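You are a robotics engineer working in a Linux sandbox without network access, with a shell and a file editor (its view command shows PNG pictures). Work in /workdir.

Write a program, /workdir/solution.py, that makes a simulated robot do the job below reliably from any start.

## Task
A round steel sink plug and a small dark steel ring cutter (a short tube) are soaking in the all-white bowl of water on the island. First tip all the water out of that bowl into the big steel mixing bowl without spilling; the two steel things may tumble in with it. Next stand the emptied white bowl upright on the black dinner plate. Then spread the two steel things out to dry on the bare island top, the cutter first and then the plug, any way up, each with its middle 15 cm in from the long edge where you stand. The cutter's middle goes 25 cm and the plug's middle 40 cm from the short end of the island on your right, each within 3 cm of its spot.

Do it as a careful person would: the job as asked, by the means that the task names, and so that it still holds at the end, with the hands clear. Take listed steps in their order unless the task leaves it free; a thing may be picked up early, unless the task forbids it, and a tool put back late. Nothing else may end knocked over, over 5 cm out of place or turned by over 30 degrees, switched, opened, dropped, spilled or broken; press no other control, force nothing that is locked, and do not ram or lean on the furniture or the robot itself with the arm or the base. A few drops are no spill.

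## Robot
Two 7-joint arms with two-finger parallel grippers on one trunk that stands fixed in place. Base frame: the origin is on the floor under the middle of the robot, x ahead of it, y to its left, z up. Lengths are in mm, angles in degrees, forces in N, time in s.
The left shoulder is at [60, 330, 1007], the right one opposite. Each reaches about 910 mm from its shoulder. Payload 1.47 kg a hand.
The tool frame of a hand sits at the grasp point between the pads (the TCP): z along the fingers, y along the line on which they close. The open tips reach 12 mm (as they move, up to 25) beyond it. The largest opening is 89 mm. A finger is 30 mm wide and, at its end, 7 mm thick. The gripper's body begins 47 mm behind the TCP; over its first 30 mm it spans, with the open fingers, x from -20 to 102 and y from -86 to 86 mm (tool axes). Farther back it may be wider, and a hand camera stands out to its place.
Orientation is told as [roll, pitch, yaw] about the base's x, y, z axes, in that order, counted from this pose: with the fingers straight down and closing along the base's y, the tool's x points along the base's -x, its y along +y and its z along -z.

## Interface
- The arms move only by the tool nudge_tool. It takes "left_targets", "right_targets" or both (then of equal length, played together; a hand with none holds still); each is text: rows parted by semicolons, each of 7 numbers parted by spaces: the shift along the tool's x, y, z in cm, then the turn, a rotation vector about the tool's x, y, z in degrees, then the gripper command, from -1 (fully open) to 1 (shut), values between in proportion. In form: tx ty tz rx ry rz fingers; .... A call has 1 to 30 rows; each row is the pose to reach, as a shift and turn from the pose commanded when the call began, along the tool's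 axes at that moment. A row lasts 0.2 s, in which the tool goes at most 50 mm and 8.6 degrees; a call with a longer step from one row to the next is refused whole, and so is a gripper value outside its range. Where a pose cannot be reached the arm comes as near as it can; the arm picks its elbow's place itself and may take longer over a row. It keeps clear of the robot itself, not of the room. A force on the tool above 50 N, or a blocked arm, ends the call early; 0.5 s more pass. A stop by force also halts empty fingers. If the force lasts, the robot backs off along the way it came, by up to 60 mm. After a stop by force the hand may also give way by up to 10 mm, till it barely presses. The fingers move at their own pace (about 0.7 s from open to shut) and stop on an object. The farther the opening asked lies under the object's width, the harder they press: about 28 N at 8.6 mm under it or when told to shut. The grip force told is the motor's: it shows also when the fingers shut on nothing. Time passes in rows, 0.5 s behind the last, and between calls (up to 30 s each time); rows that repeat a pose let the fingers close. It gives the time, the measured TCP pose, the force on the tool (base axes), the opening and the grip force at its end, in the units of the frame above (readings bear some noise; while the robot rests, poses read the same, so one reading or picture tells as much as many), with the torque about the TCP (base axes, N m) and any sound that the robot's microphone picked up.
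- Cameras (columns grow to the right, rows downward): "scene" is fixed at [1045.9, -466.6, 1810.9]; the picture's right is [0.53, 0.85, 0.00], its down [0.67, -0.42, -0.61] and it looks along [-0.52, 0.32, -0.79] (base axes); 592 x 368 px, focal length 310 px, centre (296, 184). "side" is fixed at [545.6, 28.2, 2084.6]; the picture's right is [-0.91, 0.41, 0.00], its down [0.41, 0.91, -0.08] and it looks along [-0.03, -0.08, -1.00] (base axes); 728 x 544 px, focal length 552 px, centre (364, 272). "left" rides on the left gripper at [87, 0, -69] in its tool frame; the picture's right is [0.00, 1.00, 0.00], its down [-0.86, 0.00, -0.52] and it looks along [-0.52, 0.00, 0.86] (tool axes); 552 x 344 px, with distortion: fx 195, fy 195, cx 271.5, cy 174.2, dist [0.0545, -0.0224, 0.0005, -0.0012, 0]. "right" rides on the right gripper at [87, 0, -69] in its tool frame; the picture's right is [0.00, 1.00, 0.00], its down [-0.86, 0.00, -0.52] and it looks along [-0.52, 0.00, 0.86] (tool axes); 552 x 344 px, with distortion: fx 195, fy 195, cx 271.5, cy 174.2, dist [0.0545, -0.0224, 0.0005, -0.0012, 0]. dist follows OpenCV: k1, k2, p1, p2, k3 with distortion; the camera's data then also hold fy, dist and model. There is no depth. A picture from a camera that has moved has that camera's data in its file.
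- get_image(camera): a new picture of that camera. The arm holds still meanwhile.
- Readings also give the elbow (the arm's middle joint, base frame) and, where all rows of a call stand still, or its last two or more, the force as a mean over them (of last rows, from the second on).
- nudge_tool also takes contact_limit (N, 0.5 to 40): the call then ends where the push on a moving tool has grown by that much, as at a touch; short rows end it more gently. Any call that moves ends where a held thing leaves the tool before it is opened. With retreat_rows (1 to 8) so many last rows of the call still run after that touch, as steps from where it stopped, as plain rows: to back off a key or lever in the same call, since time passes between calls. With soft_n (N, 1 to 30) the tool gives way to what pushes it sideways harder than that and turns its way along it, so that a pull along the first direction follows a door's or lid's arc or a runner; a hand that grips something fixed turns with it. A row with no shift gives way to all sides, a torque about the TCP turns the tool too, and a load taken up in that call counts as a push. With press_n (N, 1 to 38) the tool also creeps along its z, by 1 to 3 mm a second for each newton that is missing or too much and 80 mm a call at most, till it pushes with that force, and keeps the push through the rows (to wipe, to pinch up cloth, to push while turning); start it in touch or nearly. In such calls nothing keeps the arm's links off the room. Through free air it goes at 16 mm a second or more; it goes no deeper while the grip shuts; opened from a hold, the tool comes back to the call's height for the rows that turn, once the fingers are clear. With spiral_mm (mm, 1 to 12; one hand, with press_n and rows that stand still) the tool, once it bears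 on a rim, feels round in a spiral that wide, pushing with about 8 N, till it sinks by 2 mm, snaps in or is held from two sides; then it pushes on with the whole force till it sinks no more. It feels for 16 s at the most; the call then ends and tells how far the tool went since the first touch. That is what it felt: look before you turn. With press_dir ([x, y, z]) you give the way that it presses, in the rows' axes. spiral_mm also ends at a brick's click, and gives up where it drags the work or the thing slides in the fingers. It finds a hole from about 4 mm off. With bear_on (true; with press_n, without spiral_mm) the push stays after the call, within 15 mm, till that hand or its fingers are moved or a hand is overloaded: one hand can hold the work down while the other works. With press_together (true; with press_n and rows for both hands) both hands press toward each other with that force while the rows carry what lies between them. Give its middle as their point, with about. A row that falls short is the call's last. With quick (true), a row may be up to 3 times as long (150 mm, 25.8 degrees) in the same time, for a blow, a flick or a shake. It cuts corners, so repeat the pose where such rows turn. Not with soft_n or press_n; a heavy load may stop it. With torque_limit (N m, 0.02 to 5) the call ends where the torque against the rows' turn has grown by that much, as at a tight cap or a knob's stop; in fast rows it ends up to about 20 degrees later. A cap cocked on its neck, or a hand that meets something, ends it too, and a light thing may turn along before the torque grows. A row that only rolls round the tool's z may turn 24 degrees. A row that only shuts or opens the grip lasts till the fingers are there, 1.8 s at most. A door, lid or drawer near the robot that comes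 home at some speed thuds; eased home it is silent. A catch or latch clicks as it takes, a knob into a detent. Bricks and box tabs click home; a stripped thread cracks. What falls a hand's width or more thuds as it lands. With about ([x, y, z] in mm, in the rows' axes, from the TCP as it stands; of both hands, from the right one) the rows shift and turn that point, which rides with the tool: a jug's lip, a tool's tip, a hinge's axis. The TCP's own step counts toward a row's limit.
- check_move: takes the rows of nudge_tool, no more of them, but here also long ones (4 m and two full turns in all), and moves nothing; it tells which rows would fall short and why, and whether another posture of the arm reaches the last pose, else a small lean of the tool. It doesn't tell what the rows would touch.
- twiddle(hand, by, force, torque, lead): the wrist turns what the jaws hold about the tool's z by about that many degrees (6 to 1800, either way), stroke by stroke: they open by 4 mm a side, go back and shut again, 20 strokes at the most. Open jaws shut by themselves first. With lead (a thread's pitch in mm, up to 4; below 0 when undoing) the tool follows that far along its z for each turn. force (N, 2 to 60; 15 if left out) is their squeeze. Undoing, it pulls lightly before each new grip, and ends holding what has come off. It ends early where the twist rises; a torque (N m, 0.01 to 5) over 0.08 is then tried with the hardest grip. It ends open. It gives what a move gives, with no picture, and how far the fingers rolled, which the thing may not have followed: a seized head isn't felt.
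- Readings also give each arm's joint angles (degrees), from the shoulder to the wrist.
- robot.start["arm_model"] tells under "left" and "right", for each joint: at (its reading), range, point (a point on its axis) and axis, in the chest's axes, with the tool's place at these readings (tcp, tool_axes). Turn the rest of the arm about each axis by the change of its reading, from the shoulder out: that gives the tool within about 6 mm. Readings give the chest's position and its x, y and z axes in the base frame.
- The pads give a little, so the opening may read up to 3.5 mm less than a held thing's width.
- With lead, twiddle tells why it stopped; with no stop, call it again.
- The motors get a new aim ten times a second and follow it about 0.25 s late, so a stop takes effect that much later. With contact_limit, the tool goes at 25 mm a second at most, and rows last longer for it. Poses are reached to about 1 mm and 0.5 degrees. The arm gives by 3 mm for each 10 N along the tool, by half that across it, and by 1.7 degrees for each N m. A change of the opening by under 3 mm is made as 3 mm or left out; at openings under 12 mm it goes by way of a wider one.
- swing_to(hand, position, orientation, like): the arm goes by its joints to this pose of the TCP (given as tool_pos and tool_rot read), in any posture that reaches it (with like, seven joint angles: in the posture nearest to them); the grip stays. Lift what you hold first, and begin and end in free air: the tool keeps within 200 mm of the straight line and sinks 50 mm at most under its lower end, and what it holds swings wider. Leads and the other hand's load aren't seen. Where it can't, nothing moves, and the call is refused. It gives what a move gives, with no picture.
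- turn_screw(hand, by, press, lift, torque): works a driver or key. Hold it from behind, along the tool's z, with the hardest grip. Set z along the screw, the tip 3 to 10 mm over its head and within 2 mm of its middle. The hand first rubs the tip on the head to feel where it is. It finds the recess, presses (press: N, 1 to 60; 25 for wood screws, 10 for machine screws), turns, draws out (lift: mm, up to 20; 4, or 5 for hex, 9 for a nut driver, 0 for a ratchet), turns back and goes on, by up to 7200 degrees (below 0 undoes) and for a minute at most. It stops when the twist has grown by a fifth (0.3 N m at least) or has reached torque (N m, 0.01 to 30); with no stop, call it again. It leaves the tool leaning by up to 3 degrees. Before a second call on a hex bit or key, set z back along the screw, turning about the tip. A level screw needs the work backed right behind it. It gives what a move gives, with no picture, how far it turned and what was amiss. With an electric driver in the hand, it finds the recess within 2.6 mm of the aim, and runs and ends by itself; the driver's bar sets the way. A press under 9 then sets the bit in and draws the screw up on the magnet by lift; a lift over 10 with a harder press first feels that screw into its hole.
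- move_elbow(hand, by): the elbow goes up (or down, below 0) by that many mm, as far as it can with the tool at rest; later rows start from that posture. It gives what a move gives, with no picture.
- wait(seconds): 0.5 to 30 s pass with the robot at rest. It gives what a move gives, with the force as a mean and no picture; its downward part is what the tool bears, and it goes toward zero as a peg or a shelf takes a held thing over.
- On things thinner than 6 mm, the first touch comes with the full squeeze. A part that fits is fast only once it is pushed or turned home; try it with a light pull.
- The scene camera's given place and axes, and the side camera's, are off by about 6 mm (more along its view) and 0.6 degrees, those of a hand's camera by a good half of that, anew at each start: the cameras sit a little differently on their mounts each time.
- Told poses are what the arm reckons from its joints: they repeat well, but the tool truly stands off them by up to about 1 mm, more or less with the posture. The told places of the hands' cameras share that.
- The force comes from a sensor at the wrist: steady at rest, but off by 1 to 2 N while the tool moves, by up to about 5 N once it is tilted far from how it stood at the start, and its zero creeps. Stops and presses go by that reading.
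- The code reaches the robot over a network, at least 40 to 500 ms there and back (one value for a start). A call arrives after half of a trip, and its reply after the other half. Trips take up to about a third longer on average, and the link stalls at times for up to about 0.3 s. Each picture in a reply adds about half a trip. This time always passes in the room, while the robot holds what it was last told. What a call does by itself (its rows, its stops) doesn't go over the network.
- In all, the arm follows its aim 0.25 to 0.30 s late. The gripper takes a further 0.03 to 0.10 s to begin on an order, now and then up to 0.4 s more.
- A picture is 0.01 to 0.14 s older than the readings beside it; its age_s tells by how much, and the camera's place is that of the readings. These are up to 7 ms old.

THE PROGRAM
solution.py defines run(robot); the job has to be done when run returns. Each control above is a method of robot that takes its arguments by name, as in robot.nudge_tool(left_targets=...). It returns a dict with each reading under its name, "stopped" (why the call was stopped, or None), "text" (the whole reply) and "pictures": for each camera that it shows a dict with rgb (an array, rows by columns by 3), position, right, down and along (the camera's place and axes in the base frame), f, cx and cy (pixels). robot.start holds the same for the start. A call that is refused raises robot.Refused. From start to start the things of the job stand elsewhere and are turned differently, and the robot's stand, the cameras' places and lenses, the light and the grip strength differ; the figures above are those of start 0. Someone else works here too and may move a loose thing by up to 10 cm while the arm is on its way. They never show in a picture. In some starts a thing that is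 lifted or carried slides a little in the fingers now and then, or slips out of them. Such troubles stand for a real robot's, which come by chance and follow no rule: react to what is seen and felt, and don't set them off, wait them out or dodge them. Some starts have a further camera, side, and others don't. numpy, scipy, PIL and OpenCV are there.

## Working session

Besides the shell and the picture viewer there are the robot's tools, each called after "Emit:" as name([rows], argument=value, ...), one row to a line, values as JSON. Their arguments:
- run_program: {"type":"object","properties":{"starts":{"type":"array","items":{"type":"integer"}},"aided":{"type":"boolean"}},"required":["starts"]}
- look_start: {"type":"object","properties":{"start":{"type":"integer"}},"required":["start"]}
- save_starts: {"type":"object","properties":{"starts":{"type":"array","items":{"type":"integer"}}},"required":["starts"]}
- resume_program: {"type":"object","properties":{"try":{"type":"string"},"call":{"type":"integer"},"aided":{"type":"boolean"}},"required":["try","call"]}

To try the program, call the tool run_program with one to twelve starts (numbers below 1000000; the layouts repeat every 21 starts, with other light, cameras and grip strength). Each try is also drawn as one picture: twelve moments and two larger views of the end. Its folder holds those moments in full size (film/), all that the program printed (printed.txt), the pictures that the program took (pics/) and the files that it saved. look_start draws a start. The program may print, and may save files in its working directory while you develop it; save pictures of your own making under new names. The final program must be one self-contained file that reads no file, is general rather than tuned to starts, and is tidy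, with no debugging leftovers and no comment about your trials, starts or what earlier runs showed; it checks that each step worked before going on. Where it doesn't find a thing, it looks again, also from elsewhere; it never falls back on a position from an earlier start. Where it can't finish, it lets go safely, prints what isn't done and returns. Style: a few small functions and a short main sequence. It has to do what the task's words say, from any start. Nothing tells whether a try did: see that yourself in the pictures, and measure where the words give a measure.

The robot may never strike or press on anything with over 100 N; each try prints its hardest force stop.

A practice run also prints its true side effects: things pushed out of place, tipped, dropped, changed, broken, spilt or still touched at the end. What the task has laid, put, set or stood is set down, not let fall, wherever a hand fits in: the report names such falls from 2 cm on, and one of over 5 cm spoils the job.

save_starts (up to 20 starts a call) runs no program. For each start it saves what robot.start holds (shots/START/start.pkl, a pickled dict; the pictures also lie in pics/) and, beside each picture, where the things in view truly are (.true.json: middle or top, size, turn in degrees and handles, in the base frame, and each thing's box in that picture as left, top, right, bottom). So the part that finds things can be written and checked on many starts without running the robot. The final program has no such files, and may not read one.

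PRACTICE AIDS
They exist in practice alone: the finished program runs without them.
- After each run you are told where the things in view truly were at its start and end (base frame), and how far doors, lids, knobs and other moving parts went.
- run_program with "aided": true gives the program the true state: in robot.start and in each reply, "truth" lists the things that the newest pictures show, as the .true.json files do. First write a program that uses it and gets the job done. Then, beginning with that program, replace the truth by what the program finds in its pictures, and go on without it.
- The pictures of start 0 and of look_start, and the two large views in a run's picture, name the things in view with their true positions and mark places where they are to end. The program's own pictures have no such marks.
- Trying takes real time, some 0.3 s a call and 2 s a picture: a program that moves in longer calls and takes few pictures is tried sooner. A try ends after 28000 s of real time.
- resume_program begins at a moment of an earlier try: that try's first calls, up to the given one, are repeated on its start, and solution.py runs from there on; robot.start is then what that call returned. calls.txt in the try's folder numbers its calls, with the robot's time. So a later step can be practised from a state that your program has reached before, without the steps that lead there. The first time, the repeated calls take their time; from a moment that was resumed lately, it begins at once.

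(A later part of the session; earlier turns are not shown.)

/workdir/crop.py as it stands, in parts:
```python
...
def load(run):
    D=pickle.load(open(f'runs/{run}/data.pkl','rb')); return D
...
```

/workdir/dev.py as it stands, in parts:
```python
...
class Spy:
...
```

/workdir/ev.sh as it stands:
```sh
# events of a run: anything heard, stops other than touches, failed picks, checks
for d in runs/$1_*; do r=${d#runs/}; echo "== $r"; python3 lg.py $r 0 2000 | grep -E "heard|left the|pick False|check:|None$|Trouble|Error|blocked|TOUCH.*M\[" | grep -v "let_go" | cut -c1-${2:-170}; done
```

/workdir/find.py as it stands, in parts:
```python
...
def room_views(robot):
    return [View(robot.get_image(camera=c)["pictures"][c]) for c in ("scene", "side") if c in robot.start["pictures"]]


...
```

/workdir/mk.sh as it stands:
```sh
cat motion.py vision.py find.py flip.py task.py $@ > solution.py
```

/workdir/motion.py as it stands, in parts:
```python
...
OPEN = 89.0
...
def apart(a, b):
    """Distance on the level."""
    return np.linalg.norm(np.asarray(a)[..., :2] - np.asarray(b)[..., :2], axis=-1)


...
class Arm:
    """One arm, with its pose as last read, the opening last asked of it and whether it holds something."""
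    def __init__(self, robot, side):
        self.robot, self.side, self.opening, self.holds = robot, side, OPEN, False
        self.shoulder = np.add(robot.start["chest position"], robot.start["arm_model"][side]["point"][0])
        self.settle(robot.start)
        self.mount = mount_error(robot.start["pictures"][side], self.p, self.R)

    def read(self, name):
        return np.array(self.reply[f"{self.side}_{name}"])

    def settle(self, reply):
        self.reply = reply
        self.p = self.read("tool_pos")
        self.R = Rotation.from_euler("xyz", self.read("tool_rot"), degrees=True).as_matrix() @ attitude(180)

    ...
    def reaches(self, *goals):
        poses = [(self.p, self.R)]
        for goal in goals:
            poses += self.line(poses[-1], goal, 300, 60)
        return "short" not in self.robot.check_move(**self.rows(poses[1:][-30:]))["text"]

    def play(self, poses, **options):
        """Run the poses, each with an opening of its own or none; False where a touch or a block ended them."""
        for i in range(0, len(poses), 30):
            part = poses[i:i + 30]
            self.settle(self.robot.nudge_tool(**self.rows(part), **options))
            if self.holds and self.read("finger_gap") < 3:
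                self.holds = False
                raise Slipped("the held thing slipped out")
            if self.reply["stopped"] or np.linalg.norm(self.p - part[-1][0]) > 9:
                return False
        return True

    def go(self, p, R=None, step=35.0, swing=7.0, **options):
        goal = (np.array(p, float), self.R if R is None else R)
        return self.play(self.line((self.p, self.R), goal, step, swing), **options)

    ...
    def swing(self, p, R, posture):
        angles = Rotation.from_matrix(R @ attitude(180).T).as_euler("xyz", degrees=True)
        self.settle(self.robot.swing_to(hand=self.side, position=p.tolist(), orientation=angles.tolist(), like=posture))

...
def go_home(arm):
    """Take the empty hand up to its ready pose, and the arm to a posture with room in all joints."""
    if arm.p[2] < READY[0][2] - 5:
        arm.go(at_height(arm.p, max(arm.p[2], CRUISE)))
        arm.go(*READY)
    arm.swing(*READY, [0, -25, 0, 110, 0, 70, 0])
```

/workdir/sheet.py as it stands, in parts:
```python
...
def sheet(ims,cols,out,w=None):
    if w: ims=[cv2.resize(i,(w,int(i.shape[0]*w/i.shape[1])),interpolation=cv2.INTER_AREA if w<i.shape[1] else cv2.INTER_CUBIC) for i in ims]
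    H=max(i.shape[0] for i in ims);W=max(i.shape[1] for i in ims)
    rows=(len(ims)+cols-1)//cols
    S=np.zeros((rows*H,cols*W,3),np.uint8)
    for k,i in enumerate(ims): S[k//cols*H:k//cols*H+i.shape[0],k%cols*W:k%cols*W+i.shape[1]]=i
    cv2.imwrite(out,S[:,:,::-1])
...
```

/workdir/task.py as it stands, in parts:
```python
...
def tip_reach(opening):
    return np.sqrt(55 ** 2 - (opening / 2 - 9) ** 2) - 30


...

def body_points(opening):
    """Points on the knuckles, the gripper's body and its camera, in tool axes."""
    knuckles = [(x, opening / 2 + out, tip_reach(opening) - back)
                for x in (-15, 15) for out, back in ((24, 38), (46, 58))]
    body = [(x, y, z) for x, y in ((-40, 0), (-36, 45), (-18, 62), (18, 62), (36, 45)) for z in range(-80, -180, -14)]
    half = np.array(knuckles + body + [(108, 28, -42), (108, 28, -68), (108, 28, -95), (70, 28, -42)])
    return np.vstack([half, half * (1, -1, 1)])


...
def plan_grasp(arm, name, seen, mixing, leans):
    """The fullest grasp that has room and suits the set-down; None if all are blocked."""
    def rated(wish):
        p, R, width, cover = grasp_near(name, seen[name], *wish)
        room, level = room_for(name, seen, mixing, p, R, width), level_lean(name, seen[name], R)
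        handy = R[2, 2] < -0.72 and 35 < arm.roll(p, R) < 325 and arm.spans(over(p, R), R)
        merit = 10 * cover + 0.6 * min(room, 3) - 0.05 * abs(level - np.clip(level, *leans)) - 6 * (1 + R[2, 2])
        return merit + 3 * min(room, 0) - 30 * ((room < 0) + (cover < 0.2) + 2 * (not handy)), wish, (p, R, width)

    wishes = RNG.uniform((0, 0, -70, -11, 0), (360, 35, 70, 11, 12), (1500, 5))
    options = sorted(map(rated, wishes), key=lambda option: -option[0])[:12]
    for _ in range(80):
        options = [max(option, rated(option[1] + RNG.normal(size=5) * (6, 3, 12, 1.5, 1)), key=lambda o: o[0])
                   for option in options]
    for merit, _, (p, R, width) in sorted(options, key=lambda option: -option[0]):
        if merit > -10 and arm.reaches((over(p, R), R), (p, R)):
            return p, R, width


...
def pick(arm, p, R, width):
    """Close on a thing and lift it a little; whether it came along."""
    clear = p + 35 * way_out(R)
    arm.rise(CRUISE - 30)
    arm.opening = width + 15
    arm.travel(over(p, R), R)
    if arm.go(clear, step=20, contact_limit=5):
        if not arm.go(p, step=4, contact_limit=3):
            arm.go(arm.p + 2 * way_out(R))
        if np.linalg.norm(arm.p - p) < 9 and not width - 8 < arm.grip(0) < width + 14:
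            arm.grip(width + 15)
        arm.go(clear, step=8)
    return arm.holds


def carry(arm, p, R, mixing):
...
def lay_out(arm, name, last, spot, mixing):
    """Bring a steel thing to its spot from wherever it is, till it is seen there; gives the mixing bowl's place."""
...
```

```bash
cd /workdir && ls runs/027_start1003/pics | grep png | tr '\n' ' ' | cut -c1-3000; cat sheet.py; sed -n '330,760p' runs/027_start1003/calls.txt | awk '{print $1,$4}' | tr '\n' ';' | sed 's/nudge_tool/N/g;s/check_move/c/g;s/get_image/I/g;s/swing_to/SW/g'
```

```text
000_left.png 000_right.png 000_scene.png 000_side.png 001_scene.png 002_side.png 010_left.png 013_left.png 018_left.png 019_scene.png 020_side.png 027_left.png 028_scene.png 029_side.png 043_left.png 044_scene.png 045_side.png 055_left.png 062_left.png 063_scene.png 064_side.png 073_left.png 074_scene.png 075_side.png 076_left.png 077_scene.png 078_side.png 085_left.png 086_scene.png 087_side.png 092_left.png 094_left.png 097_left.png 129_left.png 130_scene.png 131_side.png 136_left.png 138_left.png 140_left.png 173_left.png 175_left.png 177_left.png 183_left.png 184_scene.png 185_side.png 190_left.png 192_left.png 194_left.png 219_left.png 221_left.png 224_left.png 231_left.png 233_left.png 235_left.png 243_left.png 245_left.png 247_left.png 254_left.png 256_left.png 258_left.png 266_left.png 268_left.png 270_left.png 277_left.png 280_left.png 282_left.png 289_left.png 291_left.png 293_left.png 301_left.png 303_left.png 305_left.png 313_left.png 315_left.png 317_left.png 324_left.png 326_left.png 328_left.png 334_left.png 335_scene.png 336_side.png 341_left.png 343_left.png 345_left.png 352_left.png 354_left.png 356_left.png 364_left.png 366_left.png 368_left.png 375_left.png 377_left.png 379_left.png 387_left.png 389_left.png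 391_left.png 398_left.png 400_left.png 402_left.png 419_left.png 421_left.png 423_left.png 440_left.png 442_left.png 444_left.png 461_left.png 463_left.png 465_left.png 481_left.png 483_left.png 486_left.png 502_left.png 504_left.png 506_left.png 523_left.png 525_left.png 527_left.png 544_left.png 546_left.png 548_left.png 565_left.png 567_left.png 569_left.png 585_left.png 587_left.png 589_left.png 606_left.png 608_left.png 610_left.png 627_left.png 629_left.png 631_left.png 643_left.png 645_left.png 647_left.png 664_left.png 666_left.png 668_left.png 684_left.png 686_left.png 688_left.png 701_left.png 703_left.png 705_left.png 721_left.png 723_left.png 725_left.png 742_left.png 744_left.png 746_left.png 762_left.png 764_left.png 766_left.png 783_left.png 785_left.png 787_left.png 
import pickle,sys,numpy as np,cv2
def sheet(ims,cols,out,w=None):
    if w: ims=[cv2.resize(i,(w,int(i.shape[0]*w/i.shape[1])),interpolation=cv2.INTER_AREA if w<i.shape[1] else cv2.INTER_CUBIC) for i in ims]
    H=max(i.shape[0] for i in ims);W=max(i.shape[1] for i in ims)
    rows=(len(ims)+cols-1)//cols
    S=np.zeros((rows*H,cols*W,3),np.uint8)
    for k,i in enumerate(ims): S[k//cols*H:k//cols*H+i.shape[0],k%cols*W:k%cols*W+i.shape[1]]=i
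    cv2.imwrite(out,S[:,:,::-1])
if __name__=='__main__':
    cam=sys.argv[1]; ss=eval(sys.argv[2]); ims=[]
    for s in ss:
        im=pickle.load(open(f'shots/{s}/start.pkl','rb'))['pictures'][cam]['rgb'].copy()
        cv2.putText(im,str(s),(5,25),0,0.9,(255,0,0),2); ims.append(im)
    sheet(ims,int(sys.argv[3]),sys.argv[4],int(sys.argv[5]) if len(sys.argv)>5 else None)
330 I;331 N;332 I;333 c;334 N;335 c;336 N;337 c;338 N;339 I;340 N;341 I;342 N;343 I;344 c;345 N;346 c;347 N;348 c;349 N;350 I;351 N;352 I;353 N;354 I;355 c;356 N;357 c;358 N;359 c;360 N;361 I;362 N;363 I;364 N;365 I;366 c;367 c;368 N;369 c;370 N;371 N;372 N;373 N;374 N;375 c;376 N;377 c;378 N;379 c;380 N;381 I;382 N;383 I;384 N;385 I;386 c;387 c;388 N;389 c;390 N;391 N;392 N;393 N;394 N;395 c;396 N;397 c;398 N;399 c;400 N;401 I;402 N;403 I;404 N;405 I;406 c;407 c;408 N;409 c;410 N;411 N;412 N;413 N;414 N;415 c;416 N;417 c;418 N;419 c;420 N;421 I;422 N;423 I;424 N;425 I;426 c;427 c;428 N;429 c;430 N;431 N;432 N;433 N;434 N;435 c;436 N;437 c;438 N;439 c;440 N;441 I;442 N;443 I;444 N;445 I;446 c;447 c;448 N;449 c;450 N;451 N;452 N;453 N;454 N;455 c;456 N;457 c;458 N;459 c;460 N;461 I;462 N;463 I;464 N;465 I;466 c;467 c;468 N;469 c;470 N;471 N;472 N;473 N;474 N;475 c;476 N;477 c;478 N;479 c;480 N;481 I;482 N;483 I;484 N;485 I;486 c;487 c;488 N;489 c;490 N;491 N;492 N;493 N;494 N;495 c;496 N;497 c;498 N;499 c;500 N;501 I;502 N;503 I;504 N;505 I;506 c;507 c;508 N;509 c;510 N;511 N;512 N;513 N;514 N;515 c;516 N;517 c;518 N;519 c;520 N;521 I;522 N;523 I;524 N;525 I;526 c;527 c;528 N;529 c;530 N;531 N;532 N;533 N;534 N;535 c;536 N;537 c;538 N;539 c;540 N;541 I;542 N;543 I;544 N;545 I;546 c;547 c;548 N;549 c;550 N;551 N;552 N;553 N;554 N;555 c;556 N;557 c;558 N;559 c;560 N;561 I;562 N;563 I;564 N;565 I;566 c;567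 c;568 N;569 c;570 N;571 N;572 N;573 N;574 N;575 c;576 N;577 c;578 N;579 c;580 N;581 I;582 N;583 I;584 N;585 I;586 c;587 c;588 N;589 N;590 SW;591 c;592 N;593 c;594 N;595 c;596 N;597 I;598 N;599 I;600 N;601 I;602 c;603 c;604 N;605 c;606 N;607 N;608 N;609 N;610 N;611 c;612 N;613 c;614 N;615 c;616 N;617 I;618 N;619 I;620 N;621 I;622 c;623 c;624 N;625 c;626 N;627 N;628 N;629 N;630 N;631 c;632 N;633 c;634 N;635 c;636 N;637 I;638 N;639 I;640 N;641 I;642 c;643 c;644 N;645 N;646 SW;647 c;648 N;649 c;650 N;651 c;652 N;653 I;654 N;655 I;656 N;657 I;658 c;659 c;660 N;661 c;662 N;663 N;664 N;665 N;666 N;667 c;668 N;669 c;670 N;671 c;672 N;673 I;674 N;675 I;676 N;677 I;678 c;679 c;680 N;681 c;682 N;683 N;684 N;685 N;686 N;687 c;688 N;689 c;690 N;691 c;692 N;693 I;694 N;695 I;696 N;697 I;698 c;699 c;700 N;701 c;702 N;703 N;704 N;705 N;706 N;707 c;708 N;709 c;710 N;711 c;712 N;713 I;714 N;715 I;716 N;717 I;718 c;719 c;720 N;721 c;722 N;723 N;724 N;725 N;726 N;727 c;728 N;729 c;730 N;731 c;732 N;733 I;734 N;735 I;736 N;737 I;738 c;739 c;740 N;741 c;742 N;743 N;744 N;745 N;746 N;747 N;748 N;749 SW;
```

```bash
cd /workdir && cat > ps.py <<'E'
import sys,cv2,glob,numpy as np
from sheet import sheet
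d=sys.argv[1]; ims=[]
for n in sys.argv[3:]:
    f=glob.glob(f'runs/{d}/pics/{n}_*.png')[0]; im=cv2.imread(f)[...,::-1].copy(); cv2.putText(im,n,(5,25),0,0.9,(255,0,0),2); ims.append(im)
sheet(ims,int(sys.argv[2]),'v/a.png')
E
python3 ps.py 027_start1003 3 190 219 231 398 419 421 440 606 783; ls runs/027_start1003/film; cat runs/027_start1003/pics/419_left.json
```

```text
00_0s.png
01_42s.png
02_81s.png
03_115s.png
04_173s.png
05_233s.png
06_362s.png
07_481s.png
08_599s.png
09_700s.png
10_861s.png
11_1005s.png
{"position": [840.8, 503.2, 1165.3], "right": [0.2212, -0.9753, -0.001], "down": [-0.9692, -0.22, 0.1102], "along": [-0.1077, -0.0234, -0.9939], "f": 195.0, "cx": 271.5, "cy": 174.2, "fy": 195.0, "dist": [0.0545, -0.0224, 0.0005, -0.0012, 0], "model": "radial", "age_s": 0.047}
```

View /workdir/v/a.png

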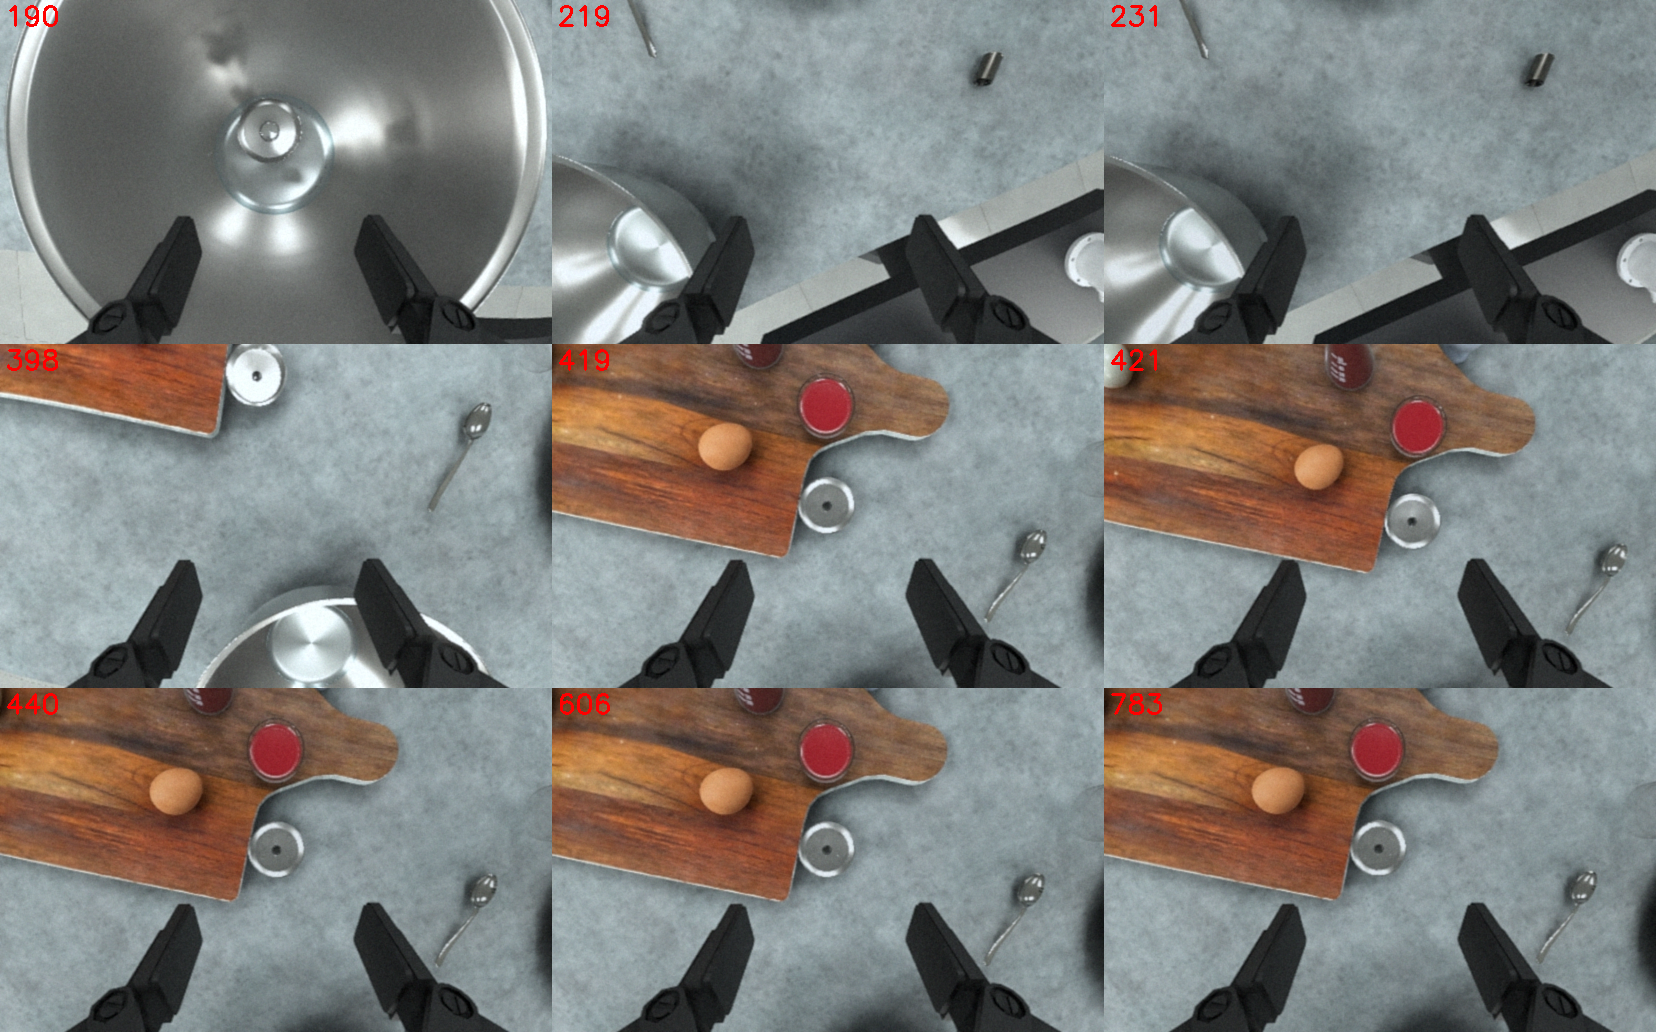

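```bash
cd /workdir && cp solution.py final_v1.py && python3 - <<'E'
def sub(f,a,b):
    s=open(f).read(); assert s.count(a)==1,(f,a); open(f,'w').write(s.replace(a,b))
sub('motion.py','''        self.robot, self.side, self.opening, self.holds = robot, side, OPEN, False
''','''        self.robot, self.side, self.opening, self.holds = robot, side, OPEN, False
        self.misses = []        # where the fingers were aimed in grasps that came up empty
''')
sub('task.py','''def body_points(opening):''','''def finger_ends(p, R, width):
    return p + np.array([(0, side * (width / 2 + 11), tip_reach(width)) for side in (1, -1)]) @ R.T


def body_points(opening):''')
sub('task.py','''    """The fullest grasp that has room and suits the set-down; None if all are blocked."""''','''    """The fullest grasp that has room, suits the set-down and is unlike the last misses; None if all are blocked."""''')
sub('task.py','''        return merit + 3 * min(room, 0)''','''        merit -= sum(2.5 * np.exp(-apart(finger_ends(p, R, width), miss) / 20).sum() for miss in arm.misses[-6:])
        return merit + 3 * min(room, 0)''')
sub('task.py','''        arm.go(clear, step=8)
    return arm.holds''','''        arm.go(clear, step=8)
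    if not arm.holds:
        arm.misses.extend(finger_ends(p, R, width))
    return arm.holds''')
E
sh mk.sh dev.py; cat lg.py
```

```text
import sys,re
# usage: lg.py run from to [m: with moves] [f: with fits] [t: with truth]
run,a,b=sys.argv[1],int(sys.argv[2]),int(sys.argv[3]); o=sys.argv[4] if len(sys.argv)>4 else ''
last={}
for l in open(f'runs/{run}/log.txt'):
    m=re.match(r'\s*(\d+) +[\d.]+ (.*)',l)
    if not m:
        if 'Trouble' in l or 'Error' in l: print(l.strip())
        continue
    n,t=int(m[1]),m[2]
    tt=re.findall(r'([WMPCG])(\[[-\d, ]+\]/\d+)',t); t=re.sub(r'[WMPCG]\[[-\d, ]+\]/\d+ ?','',t)
    t=re.sub(r'\{?"(left|right) joints allow[^:]*: \'[^\']*\',? ?\}?','',t); t=re.sub(r"'stopped in row (\d+) \(left hand\)': ['\"]the force on the tool changed.*",r'TOUCH\1',t); t=re.sub(r' +',' ',t)
    if not a<=n<=b: continue
    if t.startswith(' [') and 'm' not in o and not re.search("'",t): continue
    if t.startswith('< fit') and 'f' not in o: continue
    if re.match(r'< (shade|release|shift|move_plug_aside|set_bowl_down|pour)|> (pick|release|pour|shift|move_plug|take_bowl)',t) and 'v' not in o: continue
    ch=[k+v.replace(' ','') for k,v in tt if last.get(k)!=v]; last.update(tt)
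    print(n,t.strip()[:190],*ch)
```

Emit:
run_program(starts=[1003,1000,1007], aided=true)

```text
start 1003: the program ran to its end; ended at 404 s after 260 calls; force stops 0; side effects: none; picture: runs/028_start1003/film.png
truly, at the start (base frame, mm): cereal bowl middle [610.0, 70.0, 934.0], turned -90.0 degrees; steel mixing bowl middle [513.0, 365.0, 962.0], turned 68.0 degrees; dinner plate middle [830.0, 0.0, 912.0], turned -90.0 degrees; dark steel cookie cutter middle [610.0, 48.0, 930.0], turned -90.0 degrees; concrete island top top [814.0, 730.0, 900.0], turned -90.0 degrees; plug middle [610.0, 70.0, 921.0], turned -90.0 degrees
truly, at the end (base frame, mm): cereal bowl middle [833.0, 0.0, 940.0], turned -92.0 degrees; steel mixing bowl middle [513.0, 366.0, 962.0], turned 68.0 degrees; dinner plate middle [830.0, 0.0, 912.0], turned -90.0 degrees; dark steel cookie cutter middle [530.0, -111.0, 910.0], turned -133.0 degrees; concrete island top top [814.0, 730.0, 900.0], turned -90.0 degrees; plug middle [530.0, 38.0, 913.0], turned 40.0 degrees
truly, parts that move: top right island unit pan drawer slides from 0 (shut) to 685 (open) mm: 0 at the start, 0 to 0 on the way, 0 at the end; middle right island unit pan drawer slides from 0 (shut) to 685 (open) mm: 0 at the start, 0 to 0 on the way, 0 at the end

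start 1000: the program ran to its end; ended at 510 s after 263 calls; force stops 0; side effects: none; picture: runs/028_start1000/film.png
truly, at the start (base frame, mm): cereal bowl middle [560.0, -30.0, 934.0], turned -90.0 degrees; steel mixing bowl middle [482.0, 345.0, 962.0], turned -1.0 degrees; dinner plate middle [780.0, -100.0, 912.0], turned -90.0 degrees; dark steel cookie cutter middle [560.0, -52.0, 930.0], turned -90.0 degrees; concrete island top top [764.0, 630.0, 900.0], turned -90.0 degrees; plug middle [560.0, -30.0, 921.0], turned -90.0 degrees
truly, at the end (base frame, mm): cereal bowl middle [776.0, -95.0, 940.0], turned -85.0 degrees; steel mixing bowl middle [484.0, 345.0, 962.0], turned -1.0 degrees; dinner plate middle [780.0, -100.0, 912.0], turned -90.0 degrees; dark steel cookie cutter middle [484.0, -219.0, 910.0], turned 38.0 degrees; concrete island top top [764.0, 630.0, 900.0], turned -90.0 degrees; plug middle [486.0, -71.0, 913.0], turned -69.0 degrees
truly, parts that move: top right island unit pan drawer slides from 0 (shut) to 685 (open) mm: 0 at the start, 0 to 0 on the way, 0 at the end; middle right island unit pan drawer slides from 0 (shut) to 685 (open) mm: 0 at the start, 0 to 0 on the way, 0 at the end; right middle island unit door turns from 0 (shut) to 108 (open) degrees: 0 at the start, 0 to 0 on the way, 0 at the end

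start 1007: the program ran to its end; ended at 363 s after 201 calls; force stops 0; side effects: none; picture: runs/028_start1007/film.png
truly, at the start (base frame, mm): cereal bowl middle [560.0, 20.0, 934.0], turned -90.0 degrees; steel mixing bowl middle [474.0, 460.0, 962.0], turned -84.0 degrees; dinner plate middle [780.0, -50.0, 912.0], turned -90.0 degrees; dark steel cookie cutter middle [560.0, -2.0, 930.0], turned -90.0 degrees; concrete island top top [764.0, 680.0, 900.0], turned -90.0 degrees; plug middle [560.0, 20.0, 921.0], turned -90.0 degrees
truly, at the end (base frame, mm): cereal bowl middle [791.0, -50.0, 940.0], turned -79.0 degrees; steel mixing bowl middle [474.0, 461.0, 962.0], turned -84.0 degrees; dinner plate middle [780.0, -50.0, 912.0], turned -90.0 degrees; dark steel cookie cutter middle [485.0, -159.0, 910.0], turned -139.0 degrees; concrete island top top [764.0, 680.0, 900.0], turned -90.0 degrees; plug middle [481.0, -9.0, 913.0], turned 66.0 degrees
truly, parts that move: top right island unit pan drawer slides from 0 (shut) to 685 (open) mm: 0 at the start, 0 to 0 on the way, 0 at the end; middle right island unit pan drawer slides from 0 (shut) to 685 (open) mm: 0 at the start, 0 to 0 on the way, 0 at the end; right middle island unit door turns from 0 (shut) to 108 (open) degrees: 0 at the start, 0 to 0 on the way, 0 at the end
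```

```bash
cd /workdir && python3 lg.py 028_start1003 64 300 | cut -c1-200; sh ev.sh 028
```

```text
64 < locate [831.9 -1.7] W[512,349,1090]/2 M[513,366,962]/0 P[830,0,912]/0 C[471,376,914]/90 G[495,386,929]/22
64 > lay_out (. cutter [512.6 364.2] [ 530.3 -111.5 900. ] [512.6 364.2])
72 < locate [512.4 364.6]
81 < spot_steel {plug:[490.68 383.83 918.45 0.4 0.09 0.91]}
82 < plan_grasp ([506.5 383.2 948.7] R(y-57 l23) 19)
90 < pick True G[507,393,960]/22
110 < locate [512.3 364.9] G[535,355,920]/4
119 < spot_steel {plug:[535.56 353.86 907.4 -0.08 -0.01 1. ] cutter:[470.62 375.3 914.4 0.25 -0.97 0. ]}
119 < covered False
120 < plan_grasp ([477.5 373.6 934.7] R(y-76 l17) 20)
128 < pick True C[480,379,948]/91
151 < spot_steel {cutter:[ 529.93 -112.09 910. -0.73 0.68 0. ]} C[530,-111,910]/90
151 < lay_out [512.3 364.9]
151 > lay_out (. plug [512.3 364.9] [529. 38.5 900. ] [512.3 364.9])
158 < locate [512.4 365.1]
167 < spot_steel {plug:[535.52 353.77 908.33 -0.12 -0.02 0.99]}
167 < covered False
168 < plan_grasp ([530.3 354.6 940. ] R(y132 l7) 19)
177 < pick True G[531,351,953]/3
186 [530 37 969] F [0.0, -0.1, -0.1] gap 0.0 q [55, 18, -27, 96, 8, 68, -6] 'stopped in row 6 (left hand)': 'the held thing left the tool; the commanded pose is now the measured o'} G[529,47,913]/0
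197 < spot_steel {plug:[528.18 45.99 903. 0.04 -0.05 1. ] cutter:[ 531.17 -111.28 910. 0.74 -0.67 0. ]}
197 < covered False
198 < plan_grasp ([529.4 40.9 934.8] R(y88 l4) 19)
208 < pick False G[463,93,913]/0
220 < spot_steel {plug:[462.06 92.81 903. 0.01 0.03 1. ] cutter:[ 531.58 -109.03 913.51 0.78 -0.62 0.06]}
220 < covered False
221 < plan_grasp ([462.3 94. 935.1] R(y-65 l2) 19)
229 < pick True G[463,94,936]/1
246 < spot_steel {plug:[528.79 37.23 903. 0.03 -0.02 1. ] cutter:[ 531.3 -111.34 910. -0.74 0.67 0. ]} G[530,38,913]/0
246 < lay_out [512.4 365.1]
246 > lay_out (. cutter [ 530.3 -111.5 900. ] [ 530.3 -111.5 900. ] [512.4 365.1])
257 < spot_steel {cutter:[ 529.94 -111.62 910. 0.73 -0.68 0. ]}
257 < lay_out [512.4 365.1]
257 > let_go (. [608. 67.8])
257 > go_home (.)
260 < go_home None
260 < let_go None
260 END
== 028_start1000
4 < go_home None
134 [488 98 972] F [-0.1, -0.2, 0.3] gap 0.0 q [44, -8, -18, 130, 8, 41, -32] 'stopped in row 9 (left hand)': 'the held thing left the tool; the commanded pose is now the
163 [482 -2 968] F [0.3, -0.2, 0.3] gap 0.0 q [38, 1, -2, 121, 7, 40, -20] 'stopped in row 9 (left hand)': 'the held thing left the tool; the commanded pose is now the me
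263 < go_home None
== 028_start1003
4 < go_home None
186 [530 37 969] F [0.0, -0.1, -0.1] gap 0.0 q [55, 18, -27, 96, 8, 68, -6] 'stopped in row 6 (left hand)': 'the held thing left the tool; the commanded pose is now the m
208 < pick False G[463,93,913]/0
260 < go_home None
== 028_start1007
4 < go_home None
102 [ 479 -156 948] F [-0.1, -0.5, 1.6] gap 0.0 q [65, 16, -16, 114, 13, 16, -10] 'stopped in row 13 (left hand)': 'the held thing left the tool; the commanded pose is no
201 < go_home None
```

```bash
cd /workdir && for f in e4.py e5.py early.py inj.py; do echo "# $f"; cat $f | head -40; done
```

```text
# e4.py
def run(robot):
    arm = Arm(robot, "left")
    arm.swing([450, 300, 1230], attitude(0, 25), [0, -25, 0, 110, 0, 70, 0])
    def M():
        o=robot.get_image(camera='scene')
        c=[t for t in o['truth'] if t['name']=='steel mixing bowl'][0]; print(c['centre'],c['yaw'],c['tilt'],end=' | ')
        return np.array(c['centre'][:2],float),c['tilt']
    m,t=M(); arm.opening=60
    z=1025 if t>90 else 904
    arm.hop(at_height(m,z+45),attitude(0)); lower(arm,z+10); p=arm.p
    if t>90:
        arm.go(p+(-60,80,0),step=12,press_n=14); M()
        arm.go(at_height(p,arm.p[2]),step=12,press_n=14)
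    else:
        arm.go(p,attitude(70),swing=4,press_n=14)
    arm.go(arm.p+40*UP); arm.go(at_height(arm.p,1150)); M()
# e5.py
def run(robot):
    arm = Arm(robot, "left"); other = Arm(robot, "right")
    other.swing([-30, -840, 1180], attitude(-10), [-100, 12, 0, 70, 0, 85, -90])
    arm.swing([450, 300, 1230], attitude(0, 25), [0, -25, 0, 110, 0, 70, 0])
    def M():
        o=robot.get_image(camera='scene')
        c=[t for t in o['truth'] if t['name']=='steel mixing bowl'][0]; print(c['centre'],c['yaw'],c['tilt'],end=' | ')
        return np.array(c['centre'][:2],float),c['tilt']
    m,t=M(); arm.opening=34
    way=arm.bearing(m)
    def pose(w,up=0):
        p,R,o=rim_pose(at_height(m,TOP+125+up)+125*unit(w),w,180)
        return p,R
    w0=way-120
    p,R=pose(w0)
    arm.hop(p,R)
    print(arm.grip(0))
    arm.travel(*pose(w0,30))
    arm.play([pose(w,30) for w in np.linspace(w0,w0-70,25)])
    lower(arm,TOP+90)
    arm.grip(18); arm.grip(30)
    arm.travel(arm.p - 90 * arm.R[:, 2], step=15); M()
# early.py
STOP_EARLY=False
# inj.py

# fault injection (development only)
MODE={}
_survey=survey
def survey(arm,views):
    w,p,m,u=_survey(arm,views)
    if MODE.get('offset'): w,p,m=w+(70,-65),p+(-60,-75),m+(-30,92); log('INJ offsets')
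    return w,p,m,u
def lose(arm):
    log('INJ lose'); arm.grip(34); arm.go(arm.p+45*UP,step=20); arm.grip(0); raise Slipped('x')
_take=take_bowl
def take_bowl(arm,*a):
    _take(arm,*a)
    if MODE.pop('lose_take',0): arm.go(arm.p-17*UP,step=5); lose(arm)
_set=set_bowl_down
def set_bowl_down(arm,place,floor):
    k=MODE.pop('lose_set',0)
    if k:
        _set(arm,place+k,floor); lose(arm)
    _set(arm,place,floor)
_turn_over=turn_over
def turn_over(arm,home,way): _turn_over(arm,home+np.array(MODE.get('home',(0,0))),way)
_run2=run
def run(robot):
    m=[t for t in robot.start['truth'] if t['name']=='steel mixing bowl'][0]['centre']
    MODE.update({464:dict(offset=1,noside=1),495:dict(lose_take=1,lose_set=(-50,30),noside=1),450:dict(lose_set=(-205,60),noside=1),536:dict(home=(-35,45),noside=1),133:dict(offset=1,noside=1),342:dict(noside=1,lose_set=(-10,5))}[int(m[0])])
    if MODE.get('noside'): del robot.start['pictures']['side']
    _run2(robot)
```

```bash
cd /workdir && cat > e6.py <<'E'

def run(robot):
    r=Spy(robot)
    st=pickle.load(open('/workdir/shots/16/start.pkl','rb')) if 0 else None
    print(list(robot.start.keys()))
    arm=Arm.__new__(Arm); arm.robot,arm.side,arm.opening,arm.holds,arm.misses=r,'left',OPEN,False,[]
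    arm.shoulder=np.array([60,330,1007.]); arm.mount=np.zeros(3); arm.settle(robot.start)
    r.start=dict(robot.start,pictures={'scene':0,'side':0})
    try: lay_out(arm,'plug',np.array([830,500.]),np.array([530,40,900.]),np.array([526,358.]))
    except Exception: print(traceback.format_exc()[-400:])
    go_home(arm)
E
sh mk.sh dev.py e6.py
```

```text
(no output)
```

Emit:
resume_program(try="027_start1003", call=364, aided=true)

```text
start 1003: the program ran to its end; ended at 850 s after 274 calls; force stops 0; side effects: mixing bowl was pushed out of place; picture: runs/029_start1003/film.png
truly, at the start (base frame, mm): cereal bowl middle [610.0, 70.0, 934.0], turned -90.0 degrees; steel mixing bowl middle [513.0, 365.0, 962.0], turned 68.0 degrees; dinner plate middle [830.0, 0.0, 912.0], turned -90.0 degrees; dark steel cookie cutter middle [610.0, 48.0, 930.0], turned -90.0 degrees; concrete island top top [814.0, 730.0, 900.0], turned -90.0 degrees; plug middle [610.0, 70.0, 921.0], turned -90.0 degrees
truly, at the end (base frame, mm): cereal bowl middle [827.0, 6.0, 940.0], turned -93.0 degrees; steel mixing bowl middle [460.0, 341.0, 962.0], turned 7.0 degrees; dinner plate middle [830.0, 0.0, 912.0], turned -90.0 degrees; dark steel cookie cutter middle [538.0, -104.0, 910.0], turned -134.0 degrees; concrete island top top [814.0, 730.0, 900.0], turned -90.0 degrees; plug middle [532.0, 39.0, 913.0], turned 103.0 degrees
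truly, parts that move: top right island unit pan drawer slides from 0 (shut) to 685 (open) mm: 0 at the start, 0 to 0 on the way, 0 at the end; middle right island unit pan drawer slides from 0 (shut) to 685 (open) mm: 0 at the start, 0 to 0 on the way, 0 at the end
['stopped', 'text', 'clock', 'left_tool_pos', 'left_tool_rot', 'left_wrist_force', 'left_ft_torque', 'left_finger_gap', 'left_finger_force', 'left_joint angles', 'left_elbow', 'right_tool_pos', 'right_tool_rot', 'right_wrist_force', 'right_ft_torque', 'right_finger_gap', 'right_finger_force', 'right_joint angles', 'right_elbow', "left joints allow a turn about the tool's z of", 'chest position', 'chest axes', 'truth', 'pictures', 'arm_model']
```

```bash
cd /workdir && python3 lg.py 029_start1003 0 300 | cut -c1-220; cat runs/029_start1003/calls.txt | head -3
```

```text
0 > lay_out (. plug [830. 500.] [530. 40. 900.] [526. 358.]) W[827,6,940]/0 M[512,366,962]/0 P[830,0,912]/0 C[538,-104,910]/90 G[831,501,913]/180
11 < spot_steel {plug:[832.17 498.9 928.82 -0.24 -0.2 -0.95] cutter:[896.99 526.04 910. 0.21 -0.98 0. ]}
11 < covered False
12 < plan_grasp ([824.4 496.6 935.2] R(y23 l32) 68)
20 < pick False
31 < spot_steel {plug:[831.58 498.77 927.65 -0.18 -0.2 -0.96] cutter:[894.99 530.04 922.1 -0.16 -0.08 0.98]}
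31 < covered False
32 < plan_grasp ([826.2 500.4 934.6] R(y2 l39) 68)
34 [ 819 454 1070] F [1.0, -0.8, -1.8] gap 88.4 q [160, -62, -114, 23, -64, 82, 14] 'the left forearm leant on something, up to 5 N': ''} M[514,365,962]/0
40 < pick False
48 [ 804 528 1064] F [0.9, -0.9, -1.8] gap 88.4 q [154, -64, -112, 22, -63, 82, 7] {'left hand out of reach, approached as far as the arm can': 'row 3 (row 3: the arm is stretched; short by 12.
50 [ 817 485 1065] F [0.9, -0.9, -1.9] gap 88.4 q [159, -63, -118, 21, -59, 81, 10] {'left hand out of reach, approached as far as the arm can': 'row 3 (row 3: the arm is stretched; short by 17
51 < spot_steel {plug:[832.17 498.97 928.26 -0.25 -0.22 -0.94] cutter:[896.69 527.89 919.49 -0.23 0.06 0.97]}
51 < covered False
51 < plan_grasp None
62 < spot_steel {plug:[832.03 498.68 928.55 -0.23 -0.15 -0.96] cutter:[895.74 529.38 918.99 -0.16 -0.1 0.98]}
62 < covered False
62 < plan_grasp None
73 < spot_steel {plug:[832.15 498.51 929.13 -0.26 -0.13 -0.96] cutter:[806.24 544.78 910. -1. -0. 0. ]}
73 < covered False
74 < plan_grasp ([829.5 495.4 940. ] R(y38 l42) 68)
82 [830 494 971] F [1.5, -0.1, -2.4] gap 21.8 q [146, -56, -127, 63, -82, 60, 65] 'stopped in row 6 (left hand)': 'the held thing left the tool; the commanded pose is now the measured o'} G[828,496,913]/180
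82 < pick True
95 < spot_steel {} M[465,342,962]/0
106 < spot_steel {}
117 < spot_steel {}
128 < spot_steel {cutter:[ 534.81 -107.86 910. -0.73 0.68 0. ]}
139 < spot_steel {}
150 < spot_steel {cutter:[751.05 25.84 916.3 -0.01 0.14 0.99]} W[1000,-240,934]/0
161 < spot_steel {cutter:[ 538.01 -105.5 910. -0.73 0.68 0. ]} W[827,6,940]/0
172 < spot_steel {cutter:[837.34 228. 910. -0.26 -0.97 0. ]}
183 < spot_steel {}
190 < locate [466.2 336. ]
199 < spot_steel {}
210 < spot_steel {}
221 < spot_steel {cutter:[ 532.22 -103.6 910. 0.73 -0.69 0. ]}
232 < spot_steel {}
244 < spot_steel {plug:[828.19 492.52 930.52 -0.14 -0.03 -0.99] cutter:[813.48 547.36 910. 0.95 0.3 0. ]}
244 < covered False
245 < plan_grasp ([824.6 488.1 938.4] R(y44 l42) 68)
253 < pick True G[832,493,949]/179
271 < spot_steel {plug:[529.05 36.03 928.46 0.04 -0.08 -1. ] cutter:[ 536.76 -108.97 910. 0.74 -0.67 0. ]} M[460,341,962]/0
271 < lay_out [466.2 336. ]
271 > go_home (.)
274 < go_home None
1 0.4 s get_image
2 0.5 s get_image
3 6.3 s swing_to
```

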